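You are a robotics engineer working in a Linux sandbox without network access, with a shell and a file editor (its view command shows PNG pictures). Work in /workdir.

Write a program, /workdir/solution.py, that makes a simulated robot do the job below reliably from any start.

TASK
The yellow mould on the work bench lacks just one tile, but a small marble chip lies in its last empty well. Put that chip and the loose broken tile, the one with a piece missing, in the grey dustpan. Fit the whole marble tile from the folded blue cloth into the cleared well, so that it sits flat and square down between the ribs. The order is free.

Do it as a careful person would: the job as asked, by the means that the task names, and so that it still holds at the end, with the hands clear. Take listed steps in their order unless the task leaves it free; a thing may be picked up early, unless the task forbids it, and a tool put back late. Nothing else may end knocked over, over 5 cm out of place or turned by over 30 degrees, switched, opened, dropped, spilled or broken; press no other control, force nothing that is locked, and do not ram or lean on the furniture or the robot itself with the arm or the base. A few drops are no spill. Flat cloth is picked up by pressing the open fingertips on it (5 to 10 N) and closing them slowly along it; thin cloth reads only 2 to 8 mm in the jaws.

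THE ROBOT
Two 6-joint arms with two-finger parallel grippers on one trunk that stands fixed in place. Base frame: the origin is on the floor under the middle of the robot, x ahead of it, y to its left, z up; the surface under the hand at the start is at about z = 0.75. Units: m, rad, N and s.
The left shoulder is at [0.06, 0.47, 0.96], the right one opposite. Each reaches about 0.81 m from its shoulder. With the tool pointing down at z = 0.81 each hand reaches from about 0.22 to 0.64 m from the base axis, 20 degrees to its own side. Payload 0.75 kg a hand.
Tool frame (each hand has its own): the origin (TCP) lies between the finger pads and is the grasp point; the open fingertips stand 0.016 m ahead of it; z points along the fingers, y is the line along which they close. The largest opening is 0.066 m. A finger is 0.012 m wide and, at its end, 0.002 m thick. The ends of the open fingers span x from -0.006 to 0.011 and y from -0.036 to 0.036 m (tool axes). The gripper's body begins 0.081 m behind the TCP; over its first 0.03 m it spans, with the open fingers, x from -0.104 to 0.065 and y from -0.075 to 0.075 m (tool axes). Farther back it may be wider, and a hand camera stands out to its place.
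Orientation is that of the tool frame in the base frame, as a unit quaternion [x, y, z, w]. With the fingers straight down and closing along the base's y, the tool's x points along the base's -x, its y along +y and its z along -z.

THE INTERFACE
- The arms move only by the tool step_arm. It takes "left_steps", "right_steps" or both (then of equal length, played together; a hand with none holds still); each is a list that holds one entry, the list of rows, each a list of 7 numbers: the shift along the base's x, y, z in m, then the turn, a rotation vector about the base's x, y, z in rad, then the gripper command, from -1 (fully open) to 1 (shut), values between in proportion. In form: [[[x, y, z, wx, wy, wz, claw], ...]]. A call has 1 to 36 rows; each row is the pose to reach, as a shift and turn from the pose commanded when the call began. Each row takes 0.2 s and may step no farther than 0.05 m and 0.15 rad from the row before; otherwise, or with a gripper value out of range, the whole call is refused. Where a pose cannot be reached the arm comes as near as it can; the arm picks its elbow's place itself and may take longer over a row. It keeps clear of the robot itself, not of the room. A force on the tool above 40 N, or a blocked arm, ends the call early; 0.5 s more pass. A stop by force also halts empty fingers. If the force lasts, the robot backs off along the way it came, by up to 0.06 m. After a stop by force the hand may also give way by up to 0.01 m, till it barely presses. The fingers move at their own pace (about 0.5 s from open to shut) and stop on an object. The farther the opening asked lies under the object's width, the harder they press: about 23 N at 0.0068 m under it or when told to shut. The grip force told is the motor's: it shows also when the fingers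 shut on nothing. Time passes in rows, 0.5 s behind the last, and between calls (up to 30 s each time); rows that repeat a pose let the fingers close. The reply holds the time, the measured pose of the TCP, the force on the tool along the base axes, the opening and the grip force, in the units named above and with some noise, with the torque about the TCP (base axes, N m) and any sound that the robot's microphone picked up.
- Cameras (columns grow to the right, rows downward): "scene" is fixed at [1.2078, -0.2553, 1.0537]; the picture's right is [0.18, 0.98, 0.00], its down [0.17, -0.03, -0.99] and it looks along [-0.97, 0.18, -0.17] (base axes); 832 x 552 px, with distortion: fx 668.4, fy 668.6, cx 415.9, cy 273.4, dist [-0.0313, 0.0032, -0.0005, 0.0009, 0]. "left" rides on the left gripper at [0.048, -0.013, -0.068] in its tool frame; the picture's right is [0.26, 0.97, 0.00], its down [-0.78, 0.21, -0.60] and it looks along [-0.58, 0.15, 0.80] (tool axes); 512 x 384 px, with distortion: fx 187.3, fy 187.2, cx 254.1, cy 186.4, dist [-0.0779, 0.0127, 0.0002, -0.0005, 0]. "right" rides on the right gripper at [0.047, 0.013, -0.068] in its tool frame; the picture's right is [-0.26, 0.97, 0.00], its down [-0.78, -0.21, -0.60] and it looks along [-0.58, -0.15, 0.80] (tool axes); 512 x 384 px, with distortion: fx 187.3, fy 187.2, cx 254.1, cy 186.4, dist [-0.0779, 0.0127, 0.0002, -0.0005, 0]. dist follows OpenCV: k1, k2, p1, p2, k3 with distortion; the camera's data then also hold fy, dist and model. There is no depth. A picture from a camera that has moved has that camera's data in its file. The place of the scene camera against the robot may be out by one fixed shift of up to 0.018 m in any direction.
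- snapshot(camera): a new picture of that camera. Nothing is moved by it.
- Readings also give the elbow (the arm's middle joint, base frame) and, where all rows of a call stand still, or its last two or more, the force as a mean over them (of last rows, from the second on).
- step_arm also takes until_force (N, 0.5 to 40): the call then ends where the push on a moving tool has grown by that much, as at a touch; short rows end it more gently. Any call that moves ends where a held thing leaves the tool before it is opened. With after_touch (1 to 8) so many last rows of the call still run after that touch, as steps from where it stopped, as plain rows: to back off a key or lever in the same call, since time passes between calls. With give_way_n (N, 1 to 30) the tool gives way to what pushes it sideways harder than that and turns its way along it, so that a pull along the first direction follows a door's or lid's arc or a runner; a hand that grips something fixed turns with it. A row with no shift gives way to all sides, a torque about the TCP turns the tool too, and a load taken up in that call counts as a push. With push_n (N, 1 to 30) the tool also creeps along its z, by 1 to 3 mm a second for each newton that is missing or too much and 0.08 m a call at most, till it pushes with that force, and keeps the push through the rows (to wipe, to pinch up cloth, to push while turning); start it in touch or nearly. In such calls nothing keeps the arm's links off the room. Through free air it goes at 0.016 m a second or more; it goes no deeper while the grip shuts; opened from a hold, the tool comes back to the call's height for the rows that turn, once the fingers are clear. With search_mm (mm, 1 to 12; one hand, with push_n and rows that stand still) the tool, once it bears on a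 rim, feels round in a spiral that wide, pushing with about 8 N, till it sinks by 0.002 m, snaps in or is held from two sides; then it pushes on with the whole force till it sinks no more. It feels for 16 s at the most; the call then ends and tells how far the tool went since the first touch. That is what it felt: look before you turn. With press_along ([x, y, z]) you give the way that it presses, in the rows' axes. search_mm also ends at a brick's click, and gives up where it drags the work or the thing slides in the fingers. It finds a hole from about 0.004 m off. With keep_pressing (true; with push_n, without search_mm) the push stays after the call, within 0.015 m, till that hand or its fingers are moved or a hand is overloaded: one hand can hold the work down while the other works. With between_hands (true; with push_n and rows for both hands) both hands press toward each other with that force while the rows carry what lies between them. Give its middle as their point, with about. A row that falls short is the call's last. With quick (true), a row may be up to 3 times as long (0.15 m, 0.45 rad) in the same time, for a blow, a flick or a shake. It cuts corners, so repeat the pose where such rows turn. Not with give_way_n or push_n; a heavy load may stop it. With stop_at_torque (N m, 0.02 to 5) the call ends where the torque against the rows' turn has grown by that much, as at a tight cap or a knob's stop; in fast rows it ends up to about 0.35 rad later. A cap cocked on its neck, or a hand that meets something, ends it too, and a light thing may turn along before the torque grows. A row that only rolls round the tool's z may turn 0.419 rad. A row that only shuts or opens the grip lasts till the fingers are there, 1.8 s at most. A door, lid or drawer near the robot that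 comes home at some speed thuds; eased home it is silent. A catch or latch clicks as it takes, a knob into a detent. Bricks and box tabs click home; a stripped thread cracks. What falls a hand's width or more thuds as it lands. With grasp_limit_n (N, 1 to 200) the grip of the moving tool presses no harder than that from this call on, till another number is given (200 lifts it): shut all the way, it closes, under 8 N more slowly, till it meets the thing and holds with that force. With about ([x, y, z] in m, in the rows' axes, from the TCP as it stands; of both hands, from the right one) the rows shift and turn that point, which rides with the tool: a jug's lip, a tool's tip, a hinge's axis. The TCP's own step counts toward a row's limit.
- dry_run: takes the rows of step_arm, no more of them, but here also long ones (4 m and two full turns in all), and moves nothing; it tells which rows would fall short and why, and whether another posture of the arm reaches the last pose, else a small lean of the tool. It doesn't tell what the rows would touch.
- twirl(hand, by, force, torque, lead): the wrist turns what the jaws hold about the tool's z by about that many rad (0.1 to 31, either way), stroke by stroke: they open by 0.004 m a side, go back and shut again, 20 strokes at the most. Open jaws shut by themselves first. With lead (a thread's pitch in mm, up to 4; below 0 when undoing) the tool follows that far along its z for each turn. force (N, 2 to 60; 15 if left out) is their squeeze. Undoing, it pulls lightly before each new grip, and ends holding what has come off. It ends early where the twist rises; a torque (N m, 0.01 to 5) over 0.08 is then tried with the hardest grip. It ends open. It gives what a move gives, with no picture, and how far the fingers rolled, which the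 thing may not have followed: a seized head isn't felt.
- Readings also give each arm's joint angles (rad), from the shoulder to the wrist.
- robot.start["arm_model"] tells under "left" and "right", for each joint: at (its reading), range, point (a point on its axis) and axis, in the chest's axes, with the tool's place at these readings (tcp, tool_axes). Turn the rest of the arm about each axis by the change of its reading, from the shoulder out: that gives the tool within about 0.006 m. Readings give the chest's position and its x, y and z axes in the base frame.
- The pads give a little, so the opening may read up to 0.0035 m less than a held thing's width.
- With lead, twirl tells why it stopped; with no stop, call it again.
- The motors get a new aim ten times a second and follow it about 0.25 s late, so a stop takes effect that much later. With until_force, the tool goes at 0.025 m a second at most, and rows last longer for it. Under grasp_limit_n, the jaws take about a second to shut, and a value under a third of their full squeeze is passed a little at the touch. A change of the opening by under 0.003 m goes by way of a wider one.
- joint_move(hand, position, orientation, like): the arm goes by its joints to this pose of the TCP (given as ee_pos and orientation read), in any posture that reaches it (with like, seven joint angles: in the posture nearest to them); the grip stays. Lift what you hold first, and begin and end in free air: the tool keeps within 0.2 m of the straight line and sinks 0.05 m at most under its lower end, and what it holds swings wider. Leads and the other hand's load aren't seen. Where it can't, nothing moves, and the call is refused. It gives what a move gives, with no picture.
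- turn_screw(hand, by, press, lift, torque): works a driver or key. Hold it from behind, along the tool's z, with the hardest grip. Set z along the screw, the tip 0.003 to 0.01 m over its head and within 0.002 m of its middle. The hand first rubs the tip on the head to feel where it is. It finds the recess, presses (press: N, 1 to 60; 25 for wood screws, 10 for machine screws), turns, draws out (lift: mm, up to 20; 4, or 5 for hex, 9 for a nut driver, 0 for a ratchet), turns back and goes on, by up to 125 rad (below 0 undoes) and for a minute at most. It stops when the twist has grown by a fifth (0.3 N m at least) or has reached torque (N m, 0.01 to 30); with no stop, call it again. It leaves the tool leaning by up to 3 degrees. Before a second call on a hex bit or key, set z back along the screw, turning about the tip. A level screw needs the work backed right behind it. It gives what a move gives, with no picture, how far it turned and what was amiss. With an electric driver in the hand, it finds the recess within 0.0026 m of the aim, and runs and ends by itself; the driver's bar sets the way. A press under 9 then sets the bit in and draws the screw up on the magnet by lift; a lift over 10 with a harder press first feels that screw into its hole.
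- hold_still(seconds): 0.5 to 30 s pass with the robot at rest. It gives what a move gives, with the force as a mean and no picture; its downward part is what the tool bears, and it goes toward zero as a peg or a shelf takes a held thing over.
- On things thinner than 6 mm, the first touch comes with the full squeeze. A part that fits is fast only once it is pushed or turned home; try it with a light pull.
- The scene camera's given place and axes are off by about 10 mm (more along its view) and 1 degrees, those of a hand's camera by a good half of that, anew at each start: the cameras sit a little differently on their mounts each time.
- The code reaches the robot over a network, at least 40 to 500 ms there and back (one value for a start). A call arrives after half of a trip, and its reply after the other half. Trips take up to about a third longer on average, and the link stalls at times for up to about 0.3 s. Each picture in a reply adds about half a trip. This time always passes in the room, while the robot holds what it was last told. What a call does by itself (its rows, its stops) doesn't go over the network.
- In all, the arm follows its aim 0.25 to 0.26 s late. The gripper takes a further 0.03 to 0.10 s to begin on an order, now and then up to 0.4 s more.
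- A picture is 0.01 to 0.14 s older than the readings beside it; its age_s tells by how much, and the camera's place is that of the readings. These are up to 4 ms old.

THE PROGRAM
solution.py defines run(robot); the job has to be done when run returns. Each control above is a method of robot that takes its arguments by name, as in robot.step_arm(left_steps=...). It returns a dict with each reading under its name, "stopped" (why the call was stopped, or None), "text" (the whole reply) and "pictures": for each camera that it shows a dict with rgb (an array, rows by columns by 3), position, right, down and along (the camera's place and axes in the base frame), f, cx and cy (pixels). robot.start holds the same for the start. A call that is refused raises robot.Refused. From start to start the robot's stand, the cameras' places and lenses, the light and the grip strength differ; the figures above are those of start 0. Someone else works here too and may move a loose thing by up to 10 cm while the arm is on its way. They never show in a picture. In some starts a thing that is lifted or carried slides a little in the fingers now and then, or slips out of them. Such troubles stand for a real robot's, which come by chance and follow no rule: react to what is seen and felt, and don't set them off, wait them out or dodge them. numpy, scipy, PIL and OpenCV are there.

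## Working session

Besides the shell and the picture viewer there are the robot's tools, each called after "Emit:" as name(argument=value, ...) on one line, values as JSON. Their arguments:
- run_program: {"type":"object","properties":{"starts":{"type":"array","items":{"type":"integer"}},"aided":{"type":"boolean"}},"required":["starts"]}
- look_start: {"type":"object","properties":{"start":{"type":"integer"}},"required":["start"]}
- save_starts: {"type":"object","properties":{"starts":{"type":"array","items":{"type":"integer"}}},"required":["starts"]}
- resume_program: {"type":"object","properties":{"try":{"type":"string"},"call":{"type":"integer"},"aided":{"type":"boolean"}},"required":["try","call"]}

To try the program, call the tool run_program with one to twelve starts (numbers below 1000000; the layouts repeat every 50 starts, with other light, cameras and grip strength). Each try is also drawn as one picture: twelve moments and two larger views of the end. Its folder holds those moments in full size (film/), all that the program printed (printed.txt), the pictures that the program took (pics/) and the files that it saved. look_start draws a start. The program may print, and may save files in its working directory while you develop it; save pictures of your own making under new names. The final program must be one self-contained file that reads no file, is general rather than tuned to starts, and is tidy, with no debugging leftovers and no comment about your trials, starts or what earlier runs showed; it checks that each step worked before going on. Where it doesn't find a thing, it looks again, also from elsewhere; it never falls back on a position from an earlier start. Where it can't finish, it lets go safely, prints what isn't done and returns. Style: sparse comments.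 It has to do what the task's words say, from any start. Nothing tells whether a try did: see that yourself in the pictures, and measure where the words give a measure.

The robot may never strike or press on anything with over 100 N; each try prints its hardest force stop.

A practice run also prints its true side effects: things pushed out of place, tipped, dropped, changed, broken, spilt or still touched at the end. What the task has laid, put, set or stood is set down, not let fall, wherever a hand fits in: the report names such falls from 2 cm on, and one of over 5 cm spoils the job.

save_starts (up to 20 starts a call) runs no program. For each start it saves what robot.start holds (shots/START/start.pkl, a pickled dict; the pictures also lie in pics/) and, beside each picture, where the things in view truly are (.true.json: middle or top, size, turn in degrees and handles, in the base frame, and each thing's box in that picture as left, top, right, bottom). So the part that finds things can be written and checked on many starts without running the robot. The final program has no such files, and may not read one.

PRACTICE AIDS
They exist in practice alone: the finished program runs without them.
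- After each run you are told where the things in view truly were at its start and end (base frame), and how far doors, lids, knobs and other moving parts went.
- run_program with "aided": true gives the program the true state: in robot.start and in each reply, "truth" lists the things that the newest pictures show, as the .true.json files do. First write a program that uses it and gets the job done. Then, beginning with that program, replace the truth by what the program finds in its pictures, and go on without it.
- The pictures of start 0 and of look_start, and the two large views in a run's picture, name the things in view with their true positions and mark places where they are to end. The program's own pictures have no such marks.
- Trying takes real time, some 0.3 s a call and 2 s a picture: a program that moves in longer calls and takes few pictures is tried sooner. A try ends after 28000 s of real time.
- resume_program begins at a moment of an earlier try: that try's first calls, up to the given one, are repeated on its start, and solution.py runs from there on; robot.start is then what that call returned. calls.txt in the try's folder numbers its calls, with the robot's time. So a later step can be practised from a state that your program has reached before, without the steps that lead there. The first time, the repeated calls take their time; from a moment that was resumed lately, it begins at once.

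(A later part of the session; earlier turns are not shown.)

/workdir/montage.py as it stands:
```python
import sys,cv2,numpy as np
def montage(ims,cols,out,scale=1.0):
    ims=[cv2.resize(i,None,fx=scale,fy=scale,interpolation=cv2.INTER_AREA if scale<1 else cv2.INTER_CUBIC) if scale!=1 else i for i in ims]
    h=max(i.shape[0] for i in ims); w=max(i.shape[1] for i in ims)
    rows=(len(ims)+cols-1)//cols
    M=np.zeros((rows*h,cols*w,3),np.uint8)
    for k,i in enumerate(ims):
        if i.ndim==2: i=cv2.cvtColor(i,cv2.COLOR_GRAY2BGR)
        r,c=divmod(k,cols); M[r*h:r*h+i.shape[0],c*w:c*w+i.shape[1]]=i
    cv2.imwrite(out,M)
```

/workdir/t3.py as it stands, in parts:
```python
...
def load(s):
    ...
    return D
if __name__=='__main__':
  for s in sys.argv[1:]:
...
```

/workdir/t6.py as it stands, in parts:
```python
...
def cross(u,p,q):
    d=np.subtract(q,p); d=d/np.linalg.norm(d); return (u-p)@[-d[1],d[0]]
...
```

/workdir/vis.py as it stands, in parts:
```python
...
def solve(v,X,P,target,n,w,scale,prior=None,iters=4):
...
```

```bash
mkdir -p /workdir/src; cd /workdir; cat > src/a_geometry.py <<'E'
"""Clear the mould's last well, bin the scrap and fit the whole tile.

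The mould's grid serves as a calibration target: it tells where the hand
cameras truly are. Every grasp and the fit itself are steered by those cameras.
"""
import cv2
import numpy as np
from numpy.linalg import inv, norm
from scipy.ndimage import gaussian_filter1d, map_coordinates
from scipy.optimize import least_squares
from scipy.spatial.transform import Rotation

# Sizes of the things (m). The mould's frame lies in the plane of its rib tops.
PITCH, CELLS, WELL, RIM = 0.051, 6, 0.049, 0.010
RIB_HEIGHT, WELL_DEPTH = 0.008, 0.005
TILE, THICK = 0.048, 0.006
BENCH_GUESS = 0.75

# The gripper, in its tool frame. A finger's outline has y counted from its pad.
OPEN = 0.066
TIP = np.array([0.003, 0.0, 0.016])
FINGER = np.array([[0.01176, 0.011, -0.005], [0.00815, 0.00022, 0.01647],
                   [-0.00181, -0.00011, 0.01553], [-0.01516, 0.00357, -0.02]])
JOINTS = [0, 1, 3, 4, 5, 6]


class Trouble(Exception):
    pass


def rot(vector):
    return cv2.Rodrigues(np.array(vector, float))[0]


def rotvec(matrix):
    return Rotation.from_matrix(matrix[:3, :3]).as_rotvec()


def pose(turn=np.eye(3), place=(0, 0, 0)):
    T = np.eye(4)
    T[:3, :3], T[:3, 3] = turn, place
    return T


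def shift(x=0.0, y=0.0, z=0.0):
    return pose(place=(x, y, z))


def level(place, yaw):
    return pose(rot([0, 0, yaw]), place)


def twist(d):
    return pose(rot(d[3:]), d[:3])


def untwist(T):
    return np.r_[T[:3, 3], rotvec(T)]


def apply(T, points):
    return np.asarray(points, float) @ T[:3, :3].T + T[:3, 3]


def between(A, B, t):
    turn = rot(t * rotvec(B[:3, :3] @ A[:3, :3].T)) @ A[:3, :3]
    return pose(turn, A[:3, 3] + t * (B[:3, 3] - A[:3, 3]))


def yaw_of(T):
    return np.arctan2(T[1, 0], T[0, 0])


def wrap(angle, period=2 * np.pi):
    return (angle + period / 2) % period - period / 2


def pointing_down(tip, yaw=0.0, lean=0.0):
    """Tool pose with its fingertips at `tip`; they lean toward the heading `yaw`."""
    turn = rot([0, 0, yaw]) @ rot([0, -lean, 0]) @ np.diag([-1.0, 1.0, -1.0])
    return pose(turn, np.asarray(tip) - turn @ TIP)


class Chain:
    """Kinematics of one arm, as its motors tell them."""

    def __init__(self, start, side):
        model = start["arm_model"][side]
        chest = pose(Rotation.from_matrix(np.array(start["chest axes"]).T).as_matrix(), start["chest position"])
        axes = np.array(model["axis"])[JOINTS] @ chest[:3, :3].T
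        self.axes = axes / norm(axes, axis=1)[:, None]
        self.points = apply(chest, np.array(model["point"])[JOINTS])
        self.zero = np.array(model["at"])[JOINTS]
        self.limits = np.array(model["range"])[JOINTS]
        self.home = chest @ pose(Rotation.from_matrix(np.array(model["tool_axes"]).T).as_matrix(), model["tcp"])

    def links(self, q):
        R, p, axes, points = np.eye(3), np.zeros(3), [], []
        for axis, point, angle in zip(self.axes, self.points, q - self.zero):
            axes.append(R @ axis)
            points.append(R @ point + p)
            R = R @ rot(axis * angle)
            p = points[-1] - R @ point
        return pose(R, p) @ self.home, np.array(axes), np.array(points)

    def forward(self, q):
        return self.links(q)[0]

    def inverse(self, goal, q):
        """Joint angles near q that give the pose, or None."""
        q = np.array(q, float)
        for _ in range(40):
            T, axes, points = self.links(q)
            error = np.r_[goal[:3, 3] - T[:3, 3], rotvec(goal[:3, :3] @ T[:3, :3].T)]
            if np.abs(error).max() < 1e-6:
                return q
            J = np.vstack([np.cross(axes, T[:3, 3] - points).T, axes.T])
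            step = np.linalg.solve(J.T @ J + 1e-6 * np.eye(6), J.T @ error)
            q = np.clip(q + step * min(1.0, 0.3 / np.abs(step).max()), *self.limits.T)
        return None
E
cat > src/b_view.py <<'E'


class View:
    """One picture; `T` is the best estimate of where its camera stood."""

    def __init__(self, picture):
        self.rgb = np.asarray(picture["rgb"], np.float32)
        self.focal = np.array([picture["f"], picture.get("fy", picture["f"])])
        self.centre = np.array([picture["cx"], picture["cy"]])
        self.dist = np.array(picture.get("dist", np.zeros(5)), float)
        axes = np.array([picture["right"], picture["down"], picture["along"]]).T
        self.told = pose(Rotation.from_matrix(axes).as_matrix(), picture["position"])
        self.T = self.told
        self.clear = np.ones(self.rgb.shape[:2], np.float32)

    def pixel(self, Q):
        z = np.maximum(Q[..., 2], 1e-4)
        x, y = Q[..., 0] / z, Q[..., 1] / z
        r2 = np.minimum(x * x + y * y, 30.0)
        k1, k2, p1, p2, k3 = self.dist
        gain = 1 + r2 * (k1 + r2 * (k2 + r2 * k3))
        u = np.stack([x * gain + 2 * p1 * x * y + p2 * (r2 + 2 * x * x),
                      y * gain + p1 * (r2 + 2 * y * y) + 2 * p2 * x * y], -1)
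        return np.clip(u * self.focal + self.centre, -1e4, 1e4)

    def project(self, points):
        return self.pixel(apply(inv(self.T), points))

    def sees(self, u):
        return map_coordinates(self.clear, [u[..., 1], u[..., 0]], order=1) > 0.99

    def lines(self, X, points, directions):
        """Pixels and picture normals of points on the lines of a model at X (camera frame)."""
        u = self.pixel(apply(X, points))
        d = self.pixel(apply(X, points + 1e-4 * directions)) - u
        d /= norm(d, axis=1)[:, None] + 1e-12
        return u, np.c_[-d[:, 1], d[:, 0]]

    def align(self, X, points, found, normals, weights, scale, prior):
        """Robust fit of X to the lines found. Gives X, residuals and the information matrix."""
        X0, spread = prior
        for _ in range(4):
            u = self.pixel(apply(X, points))
            residual = ((found - u) * normals).sum(1)
            J = np.stack([((self.pixel(apply(X @ twist(e), points)) - u) * normals).sum(1) / 1e-5
                          for e in 1e-5 * np.eye(6)], 1)
            JW = J.T * (weights / (1 + (residual / scale) ** 2) ** 2)
            info = JW @ J
            X = X @ twist(np.linalg.solve(info + np.diag(spread ** -2.0),
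                                          JW @ residual + untwist(inv(X) @ X0) / spread ** 2))
        return X, ((found - self.pixel(apply(X, points))) * normals).sum(1), info


class Plan:
    """A picture redrawn as seen from straight above the plane z = 0 of `frame`."""

    def __init__(self, view, frame, half, step):
        self.frame, self.step = frame, step
        self.count = np.round(np.broadcast_to(half, 2) / step).astype(int)
        self.x, self.y = np.meshgrid(*[np.arange(-n, n + 1) * step for n in self.count], indexing="ij")
        self.points = apply(frame, np.stack([self.x, self.y, np.zeros_like(self.x)], -1))
        u = view.project(self.points).astype(np.float32)
        self.rgb = cv2.remap(view.rgb, u[..., 0], u[..., 1], cv2.INTER_LINEAR)
        self.seen = cv2.remap(view.clear, u[..., 0], u[..., 1], cv2.INTER_LINEAR) > 0.99

    def place(self, row, column):
        local = np.stack([row - self.count[0], column - self.count[1], np.zeros_like(row)], -1)
        return apply(self.frame, local * self.step)


def sample(image, u):
    return map_coordinates(image, [u[..., 1], u[..., 0]], order=1, mode="nearest")


def profiles(image, u, normals, offsets):
    along = np.c_[normals[:, 1], -normals[:, 0]]
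    path = u[:, None] + offsets[None, :, None] * normals[:, None]
    return sum(sample(image, path + k * along[:, None]) for k in (-1, 0, 1)) / 3


def peaks(response, offsets):
    k = np.clip(response.argmax(1), 1, len(offsets) - 2)
    a, b, c = (response[np.arange(len(k)), k + d] for d in (-1, 0, 1))
    fine = np.clip(0.5 * (a - c) / np.minimum(a - 2 * b + c, -1e-6), -1, 1)
    return offsets[k] + fine * (offsets[1] - offsets[0]), np.where((b >= a) & (b >= c), b, 0.0)


def finger_lines(width):
    """Points along the outlines of both fingers; their picture normals point outward."""
    points, directions = [], []
    for side in (1, -1):
        corners = (FINGER + [0, width / 2, 0]) * [1, side, 1]
        for k, ts in enumerate((np.linspace(0, 0.88, 12), np.linspace(0.2, 0.8, 7), np.linspace(0.08, 1, 16))):
            edge = corners[k + 1] - corners[k]
            points.append(corners[k] + ts[:, None] * edge)
            directions.append(np.tile(side * edge / norm(edge), (len(ts), 1)))
    return np.vstack(points), np.vstack(directions)


def find_mount(views, nominal, width):
    """Where the camera sits on the hand, from the fingers' outline in the mean of some pictures."""
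    view = views[0]
    grey = np.mean([v.rgb.mean(2) for v in views], 0)
    soft = cv2.GaussianBlur(np.log(grey + 20), (0, 0), 1.5)
    points, directions = finger_lines(width)
    normals = view.lines(inv(nominal), points, directions)[1]
    grid = np.mgrid[-0.024:0.0241:0.0015, -0.015:0.0151:0.0015, -0.018:0.0181:0.003].reshape(3, -1).T
    u = view.pixel(apply(inv(nominal), points[None] - grid[:, None]))
    contrast = np.minimum(sample(soft, u + 3 * normals) - sample(soft, u - 3 * normals), 0.8)
    X = inv(shift(*grid[contrast.mean(1).argmax()]) @ nominal)
    prior = inv(nominal), np.array([0.04] * 3 + [0.012] * 3)
    for reach in (6, 4, 2, 2):
        u, normals = view.lines(X, points, directions)
        offsets = np.arange(-reach, reach + 0.01, 0.25)
        offset, step = peaks(4 * gaussian_filter1d(profiles(grey, u, normals, offsets), 3, order=1), offsets)
        X, residual, _ = view.align(X, points, u + offset[:, None] * normals, normals, step > 3, reach / 3, prior)
    return inv(X) if np.mean((step > 3) & (np.abs(residual) < 0.7)) > 0.7 else None


def mask_fingers(view, mount, width):
    outline = np.vstack([[[0.027, 0.075, -0.045], [0.023, 0.042, -0.03], [0.0138, 0.017, -0.017]],
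                         FINGER, [[-0.03, 0.0, -0.05], [-0.03, 0.0, -0.08], [0.0, 0.06, -0.075]]])
    ts = np.linspace(0, 1, 8, endpoint=False)[:, None]
    outline = np.vstack([a + ts * (b - a) for a, b in zip(outline, np.roll(outline, -1, 0))])
    hidden = np.zeros(view.clear.shape, np.uint8)
    for side in (1, -1):
        u = view.pixel(apply(inv(mount), (outline + [0, width / 2, 0]) * [1, side, 1]))
        cv2.fillPoly(hidden, [np.round(u).astype(np.int32)], 1)
    view.clear = 1 - cv2.dilate(hidden, np.ones((5, 5), np.uint8)).astype(np.float32)
E
cat > src/c_mould.py <<'E'


def grid_lines(offsets, along):
    points, directions = [], []
    for offset in offsets:
        for axis in (0, 1):
            p = np.zeros((len(along), 3))
            p[:, axis], p[:, 1 - axis] = offset, along
            points.append(p)
            directions.append(np.tile(np.eye(3)[1 - axis], (len(along), 1)))
    return np.vstack(points), np.vstack(directions)


CENTRES = (np.arange(CELLS) - (CELLS - 1) / 2) * PITCH
INNER = CENTRES[-1] + WELL / 2
RIBS = grid_lines(CENTRES[1:] - PITCH / 2, (CENTRES[:, None] + np.linspace(-0.02, 0.02, 9)).ravel())
RIMS = grid_lines([-INNER - RIM / 2, INNER + RIM / 2], np.linspace(-INNER, INNER, 30))


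def fit_ribs(view, X, reaches):
    """Refine the mould's pose in the camera frame. Gives it, the ribs' count and the information."""
    warm = view.rgb[..., 0] - 0.6 * view.rgb[..., 2]
    points, directions = RIBS
    prior = X, np.array([0.05] * 3 + [0.2] * 3)
    rows = np.arange(len(points))
    for reach in reaches:
        u, normals = view.lines(X, points, directions)
        beside = view.pixel(apply(X, points + 0.001 * np.cross(directions, [0, 0, 1])))
        size = np.abs(((beside - u) * normals).sum(1))
        offsets = np.arange(-reach - 5, reach + 5.01, 0.5)
        profile = gaussian_filter1d(profiles(warm, u, normals, offsets), 1.4)
        gap = np.clip(np.round(3 + 2.6 * size), 4, 10).astype(int)[:, None]
        middle = np.arange(10, len(offsets) - 10)[None]
        before, after = profile[rows[:, None], middle - gap], profile[rows[:, None], middle + gap]
        ridge = profile[:, 10:-10] - (before + after) / 2
        offset, height = peaks(ridge, offsets[10:-10])
        height -= np.abs(before - after)[rows, ridge.argmax(1)] / 2
        found = u + offset[:, None] * normals
        good = view.sees(found + 3 * normals) & view.sees(found - 3 * normals) & (height > 8) & (size > 0.15)
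        weights = good * np.minimum(height / 25, 1)
        X, residual, info = view.align(X, points, found, normals, weights, max(0.6, reach / 2.5), prior)
    count = np.sum(good & (np.abs(residual) < 0.7))
    return X, count if count > 0.7 * good.sum() else 0, info


def rim_contrast(view, X):
    """How much more orange the rim's supposed place is than what lies beside it."""
    points, directions = RIMS
    across = 0.016 * np.cross(directions, [0, 0, 1])
    spots = [view.pixel(apply(X, points + k * across)) for k in (0, -1, 1)]
    on, a, b = (sample(view.rgb[..., 0] - view.rgb[..., 2], u) for u in spots)
    seen = view.sees(spots[0])
    return np.clip(on - np.maximum(a, b), -40, 40)[seen].sum() / max(seen.sum(), 15)


def find_mould(view, height):
    """Search the whole bench. Gives the mould's pose in the camera frame, or None."""
    step = 0.004
    plan = Plan(view, shift(0.55, 0, height), (0.5, 0.75), step)
    orange = np.clip(plan.rgb[..., 0] - plan.rgb[..., 2], -20, 110) * plan.seen
    orange = cv2.GaussianBlur(orange, (0, 0), 2)
    x, y = np.mgrid[-56:57, -56:57] * step
    guesses = []
    for yaw in np.radians(np.arange(-44, 45, 4)):
        c, s = np.cos(yaw), np.sin(yaw)
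        out = np.maximum(np.abs(c * x + s * y), np.abs(c * y - s * x)) - INNER
        rim, near = (out > 0) & (out < RIM), (out > -0.035) & (out < 0)
        far = (out > RIM) & (out < 0.03)
        shape = rim / rim.sum() - 0.75 * near / near.sum() - 0.25 * far / far.sum()
        score = cv2.filter2D(orange, -1, shape.astype(np.float32), borderType=cv2.BORDER_CONSTANT)
        guesses.append((score.max(), level(plan.points.reshape(-1, 3)[score.argmax()], yaw)))
    guesses.sort(key=lambda g: -g[0])
    rng = np.random.default_rng(0)
    for attempt in range(24):
        X = inv(view.T) @ guesses[attempt % 3][1] @ twist(rng.normal(0, [0.006] * 3 + [0.04] * 3) * (attempt > 0))
        X, count, _ = fit_ribs(view, X, (10, 8, 6, 4, 3, 2))
        if count < 80:
            continue
        steps = [X @ shift(i * PITCH, j * PITCH) for i in (-1, 0, 1) for j in (-1, 0, 1)]
        X, count, _ = fit_ribs(view, max(steps, key=lambda Y: rim_contrast(view, Y)), (3, 2))
        if count >= 80 and rim_contrast(view, X) > 12:
            return X
    return None
E
cat > build.py <<'E'
import glob,sys
src=''.join(open(f).read() for f in sorted(glob.glob('/workdir/src/*.py')))
open('/workdir/main.py','w').write(src)
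if len(sys.argv)>1:
    extra='' if sys.argv[1]=='final' else ''.join('\n\n'+open(f).read() for f in sys.argv[1:])
    open('/workdir/solution.py','w').write(src+extra)
E
python3 build.py; cat > t9.py <<'E'
import pickle,time,json
from main import *
from montage import montage
np.set_printoptions(precision=1,suppress=True,linewidth=220,sign=' ',floatmode='fixed')
ims=[];out={}
for s in range(20):
    st=pickle.load(open(f'shots/{s}/start.pkl','rb')); line=''
    for side in ('left','right'):
        v=View(st['pictures'][side]); t0=time.time()
        tool=pose(Rotation.from_quat(st[side+'_orientation']).as_matrix(),st[side+'_ee_pos'])
        nom=inv(tool)@v.told
        m=find_mount([v],nom,.066)
        if m is not None: mask_fingers(v,m,.066)
        t1=time.time()
        X=find_mould(v,.758)
        line+=f' | {side} mount '+(str((m[:3,3]-nom[:3,3])*1000) if m is not None else 'NONE')
        if X is None: line+=' NO MOULD'; continue
        M=v.T@X; line+=f' {M[:3,3]*1000} n={fit_ribs(v,X,(2,))[1]} rim={rim_contrast(v,X):.0f} t={t1-t0:.1f},{time.time()-t1:.1f}'
        out[s,side]=(X,m)
        im=v.rgb.astype(np.uint8)[:,:,::-1].copy(); im[v.clear<.5,1]+=50; ims.append(im)
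    print(s,line)
pickle.dump(out,open('tmp/startfits.pkl','wb'))
montage(ims[:6],3,'tmp/z.png',.8)
E
python3 t9.py
```

```text
0  | left mount [ 2.0 -2.1 -1.7] [555.3 -45.3 749.0] n=216 rim=32 t=0.3,0.3 | right mount [-3.1 -2.2  0.8] [548.8 -55.2 758.9] n=250 rim=34 t=0.2,0.3
1  | left mount [-12.2  -1.4   7.6] [ 453.7   35.1  773.2] n=189 rim=32 t=0.2,0.3 | right mount [-1.0  1.3  2.7] [ 462.3   22.3  754.9] n=334 rim=36 t=0.2,0.3
2  | left mount [-1.0  1.7  1.6] [451.7  -4.5 754.4] n=302 rim=36 t=0.2,0.3 | right mount [-0.7 -1.0  2.4] [449.3  -7.8 757.1] n=322 rim=36 t=0.2,0.3
3  | left mount [ 8.9  0.6 -2.1] [ 558.8    1.1  748.9] n=301 rim=36 t=0.2,0.3 | right mount [ 3.9  0.6  3.5] [554.3  -3.5 761.6] n=226 rim=34 t=0.2,0.3
4  | left mount [-10.5   3.7   9.1] [487.0 -70.7 765.0] n=304 rim=35 t=0.2,0.3 | right mount [ 4.3  6.3 -1.4] [525.3 -69.4 760.5] n=274 rim=36 t=0.2,0.3
5  | left mount [-7.6 -3.5  1.8] [ 495.4    9.7  751.2] n=272 rim=36 t=0.2,0.3 | right mount [-4.2 -6.3  3.4] [496.5  -4.0 757.3] n=272 rim=35 t=0.2,0.3
6  | left mount [ 0.0 -1.8  9.6] [544.3 -78.6 770.1] n=234 rim=35 t=0.2,0.3 | right mount [ 2.0  0.6  6.1] [551.4 -55.3 762.1] n=264 rim=34 t=0.2,0.3
7  | left mount [-10.4  -3.1   0.2] [ 419.6   29.3  762.1] n=253 rim=39 t=0.2,0.3 | right mount [-12.6   0.3   5.1] [ 446.7   32.2  760.8] n=257 rim=35 t=0.2,0.3
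8  | left mount [ 1.3  1.5 -2.8] [462.7 -22.8 760.4] n=266 rim=36 t=0.3,0.3 | right mount [-6.3  0.2 -3.4] [439.6 -12.9 750.8] n=295 rim=39 t=0.2,0.3
9  | left mount [-0.6 -1.5  4.5] [535.0 -16.0 756.4] n=240 rim=32 t=0.2,0.3 | right mount [-7.2  1.9  1.2] [545.3 -22.0 750.7] n=237 rim=35 t=0.2,0.3
10  | left mount [-4.4 -3.0  0.5] [517.0 -38.8 753.1] n=249 rim=36 t=0.2,0.3 | right mount [ 2.2  5.6  1.3] [504.9 -67.9 755.7] n=294 rim=36 t=0.2,0.3
11  | left mount [ 2.9 -2.2 -7.4] [ 515.7    5.9  749.1] n=227 rim=35 t=0.2,0.3 | right mount [-8.2 -3.4  6.7] [ 484.5    2.2  761.4] n=265 rim=35 t=0.2,0.3
12  | left mount [ 0.2 -8.2 -0.1] [570.0 -32.0 760.3] n=255 rim=30 t=0.2,0.3 | right mount [ 2.9 -3.8 -4.3] [547.2 -34.6 763.2] n=243 rim=29 t=0.2,0.3
13  | left mount [-0.1  8.3  3.7] [ 456.0   25.9  765.6] n=330 rim=35 t=0.2,0.3 | right mount [-0.2  5.4  2.6] [ 459.3   30.7  761.0] n=278 rim=35 t=0.2,0.3
14  | left mount [ 0.0 -3.2 -1.8] [447.6 -10.1 754.1] n=290 rim=35 t=0.2,0.3 | right mount [ 1.6  5.9 -0.7] [451.5  -1.1 761.2] n=290 rim=35 t=0.2,0.3
15  | left mount [ 0.5  3.5 -7.2] [573.3  -5.6 753.4] n=180 rim=36 t=0.2,0.3 | right mount [-8.4 -2.9  7.8] [533.3  -9.4 754.9] n=313 rim=33 t=0.2,0.3
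16  | left mount [-1.0 -2.2 -6.5] [514.7 -58.4 754.2] n=206 rim=36 t=0.2,0.3 | right mount [ 0.5 -2.2 -4.9] [523.9 -64.7 753.8] n=261 rim=35 t=0.2,0.3
17  | left mount [-4.0  2.1 -3.3] [502.8  -1.3 749.1] n=271 rim=35 t=0.2,0.3 | right mount [ 6.1  0.9 -7.9] [ 497.3    3.0  749.6] n=253 rim=35 t=0.2,0.3
18  | left mount [-2.1 -2.7 -4.8] [566.0 -42.6 754.5] n=210 rim=35 t=0.2,0.3 | right mount [ 2.0  5.8 -1.9] [547.9 -61.1 749.8] n=204 rim=34 t=0.2,0.3
19  | left mount [ 5.3 -3.7  3.1] [ 448.7   31.0  766.3] n=423 rim=38 t=0.2,0.3 | right mount [ 6.6  3.1  3.0] [ 448.7   57.2  764.2] n=314 rim=36 t=0.2,0.3
```

View /workdir/tmp/z.png

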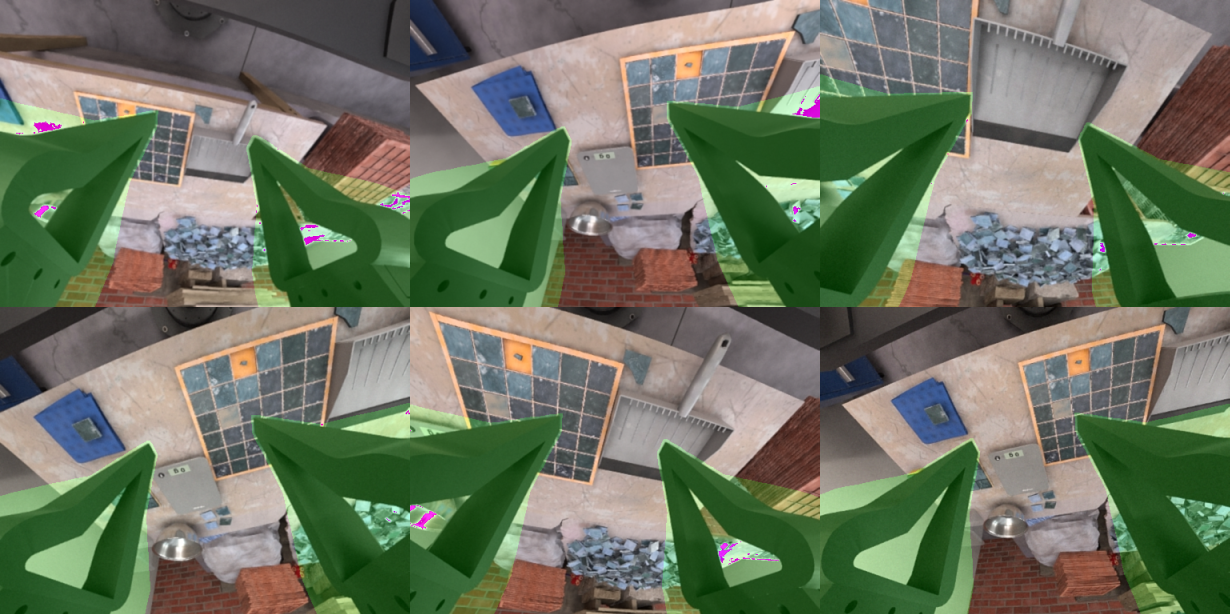

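```bash
cd /workdir; sed -i 's/\[\[-0.03, 0.0, -0.05\], \[-0.03, 0.0, -0.08\], \[0.0, 0.06, -0.075\]\]/[[-0.027, 0.005, -0.05], [-0.03, 0.004, -0.08], [0.0, 0.06, -0.075]]/' src/b_view.py; python3 build.py; cat > t10.py <<'E'
import pickle,time,json
from main import *
from montage import montage
F=pickle.load(open('tmp/startfits.pkl','rb'))
def get(s,side):
    st=pickle.load(open(f'shots/{s}/start.pkl','rb')); v=View(st['pictures'][side]); X,m=F[s,side]; v.T=inv(X); mask_fingers(v,m,.066); return v
def show(p,grid,k=1):
    im=cv2.resize(p.rgb.astype(np.uint8)[:,:,::-1],None,fx=k,fy=k)
    for ax,n in enumerate(p.count):
        c=p.frame[ax,3]
        for g in np.arange(np.ceil((c-n*p.step)/grid),(c+n*p.step)/grid):
            i=int(round(((g*grid-c)/p.step+n)*k))
            if ax==0: cv2.line(im,(0,i),(8,i),(255,0,0),1); cv2.putText(im,'%d'%round(g*grid*1000),(10,i+4),0,.35,(255,0,0))
            else: cv2.line(im,(i,0),(i,8),(255,0,0),1); cv2.putText(im,'%d'%round(g*grid*1000),(i-10,20),0,.35,(255,0,0))
    return im
if __name__=='__main__':
    ims=[show(Plan(get(1,'left'),shift(-.06,.28,-.006),(.2,.2),.0008),.05)]
    ims+=[show(Plan(get(19,'left'),shift(-.06,.28,-.006),(.2,.2),.0008),.05)]
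    ims+=[show(Plan(get(1,'left'),shift(-.06,.28,.045),(.2,.2),.0008),.05)]
    D=pickle.load(open('tmp/fit0.pkl','rb'))
    e=[e for e in D['log'] if e['side']=='left' and 'pic' in e]
    v=View(e[1]['pic']); v.T=inv(D['M'])@e[1]['true']
    ims+=[show(Plan(v,shift(-.16,.18,-.002),(.05,.05),.0002),.01)]
    v=View(e[5]['pic']); v.T=inv(D['M'])@e[5]['true']
    ims+=[show(Plan(v,shift(-.1275,-.0255,0),(.04,.04),.00016),.01)]
    e=[e for e in D['log'] if e['side']=='right' and 'pic' in e and e['tag']=='pose'][-1]
    v=View(e['pic']); v.T=inv(D['M'])@e['true']
    ims+=[show(Plan(v,shift(-.1275,-.0255,0),(.04,.04),.00016),.01)]
    montage(ims,3,'tmp/z.png')
E
python3 t10.py
```

```text
(no output)
```

View /workdir/tmp/z.png

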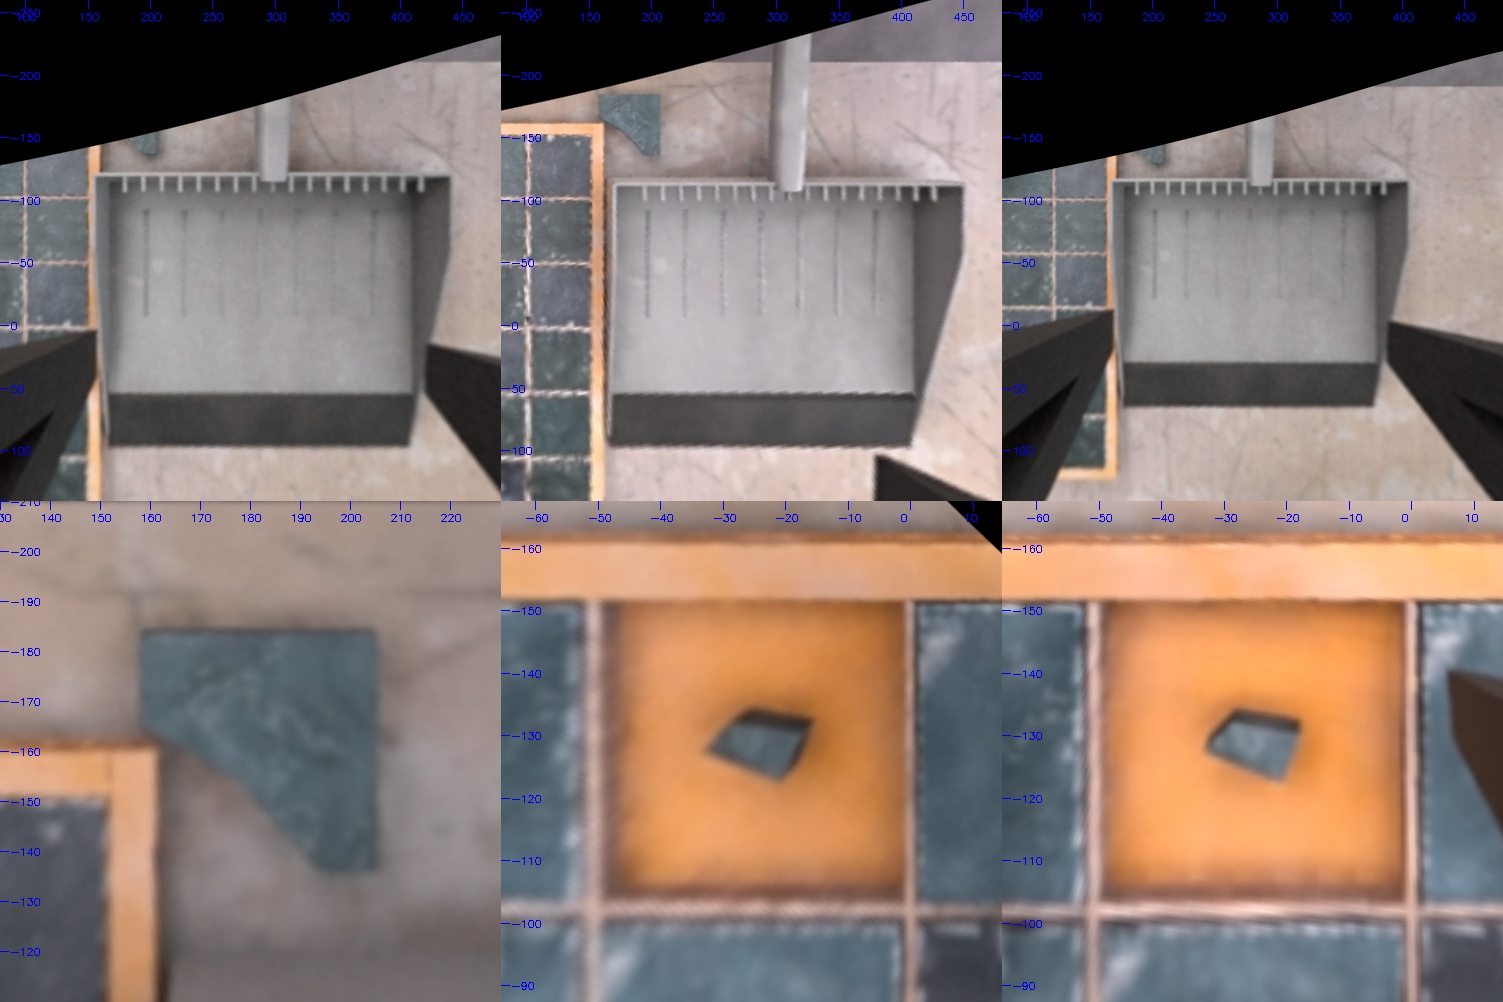

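```bash
cd /workdir; cat > t11.py <<'E'
from t10 import *
np.set_printoptions(precision=2,suppress=True,linewidth=220,sign=' ',floatmode='fixed')
reg=dict(bench=(-.185,0,-.008,.018,.13),bench2=(-.07,-.24,-.008,.1,.05),bench3=(-.16,.25,-.008,.03,.02),broken=(-.172,.188,-.002,.008,.012),chip=(-.1275,-.0255,0,.002,.003),well=(-.1275,-.0415,-.005,.012,.003),
 whole=(-.105,-.4035,.018,.016,.016),cloth=(-.105,-.47,.008,.04,.02),pan=(0,.287,-.005,.04,.08),panback=(-.08,.287,-.005,.015,.08),lip=(.075,.287,-.005,.012,.1),scale=(.17,-.25,.008,.04,.04),tiles=(0,0,0,.14,.14),floor=(-.3,0,0,.03,.2))
R={k:[] for k in reg}; W=[]
for s,side in F:
    v=get(s,side)
    def col(k):
        x,y,z,a,b=reg[k]; p=Plan(v,shift(x,y,z),(a,b),.001)
        return np.log(p.rgb[p.seen]+8) if p.seen.mean()>.5 else None
    b=col('bench')
    if b is None: continue
    b=np.median(b,0); W.append(np.r_[np.exp(b[1])-8,b[0]-b[1],b[2]-b[1]])
    for k in reg:
        c=col(k)
        if c is None: continue
        c=c-b; f=np.c_[c[:,1],c[:,0]-c[:,1],c[:,2]-c[:,1]]
        R[k].append(np.percentile(f,[5,50,95],0))
print('bench abs',np.min(W,0),np.median(W,0),np.max(W,0))
for k,r in R.items():
    r=np.array(r); print('%8s'%k,len(r),*[f'  {n}: {r[:,0,i].min():.2f} [{r[:,1,i].min():.2f} {np.median(r[:,1,i]):.2f} {r[:,1,i].max():.2f}] {r[:,2,i].max():.2f}' for i,n in enumerate('Lab')])
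E
python3 t11.py
```

```text
bench abs [126.36   0.03  -0.13] [160.97   0.12  -0.08] [ 200.23    0.17    0.01]
   bench 34   L: -0.09 [-0.00 0.00 0.00] 0.09   a: -0.05 [-0.00 -0.00 0.00] 0.02   b: -0.04 [-0.00 0.00 0.01] 0.05
  bench2 26   L: -0.15 [-0.11 0.03 0.15] 0.29   a: -0.07 [-0.02 -0.02 -0.01] 0.01   b: -0.00 [0.02 0.03 0.05] 0.08
  bench3 23   L: -0.34 [-0.11 -0.07 -0.01] 0.10   a: -0.08 [-0.04 -0.04 -0.03] -0.01   b: 0.04 [0.06 0.06 0.07] 0.08
  broken 26   L: -0.52 [-0.46 -0.38 -0.32] -0.25   a: -0.30 [-0.27 -0.25 -0.23] -0.22   b: 0.11 [0.13 0.13 0.15] 0.16
    chip 32   L: -0.40 [-0.28 -0.22 -0.12] -0.05   a: -0.22 [-0.17 -0.08 -0.00] 0.09   b: -0.13 [-0.04 0.05 0.11] 0.13
    well 33   L: -0.07 [-0.02 0.03 0.12] 0.15   a: 0.06 [0.08 0.23 0.26] 0.27   b: -0.43 [-0.37 -0.33 -0.28] -0.23
   whole 17   L: -0.87 [-0.76 -0.54 -0.44] -0.25   a: -0.30 [-0.27 -0.25 -0.24] -0.20   b: 0.07 [0.09 0.10 0.11] 0.13
   cloth 17   L: -0.77 [-0.67 -0.50 -0.42] -0.36   a: -0.50 [-0.45 -0.42 -0.39] -0.35   b: 0.48 [0.50 0.52 0.54] 0.57
     pan 21   L: -0.26 [-0.20 -0.04 0.19] 0.26   a: -0.13 [-0.12 -0.11 -0.09] -0.08   b: 0.07 [0.08 0.09 0.11] 0.12
 panback 22   L: -0.46 [-0.24 -0.12 0.05] 0.12   a: -0.13 [-0.12 -0.11 -0.10] -0.05   b: 0.06 [0.09 0.10 0.10] 0.12
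     lip 16   L: -1.07 [-0.98 -0.90 -0.53] -0.44   a: -0.14 [-0.11 -0.10 -0.09] -0.06   b: 0.05 [0.07 0.09 0.10] 0.12
   scale 19   L: -0.27 [-0.26 -0.09 0.15] 0.18   a: -0.12 [-0.11 -0.11 -0.10] -0.09   b: 0.06 [0.07 0.08 0.08] 0.09
   tiles 29   L: -0.93 [-0.62 -0.46 -0.33] 0.12   a: -0.32 [-0.18 -0.16 -0.14] 0.00   b: 0.01 [0.10 0.11 0.11] 0.19
   floor 8   L: -1.43 [-0.86 -0.82 -0.73] -0.50   a: -0.09 [-0.06 -0.05 -0.04] 0.05   b: -0.08 [0.10 0.11 0.11] 0.13
```

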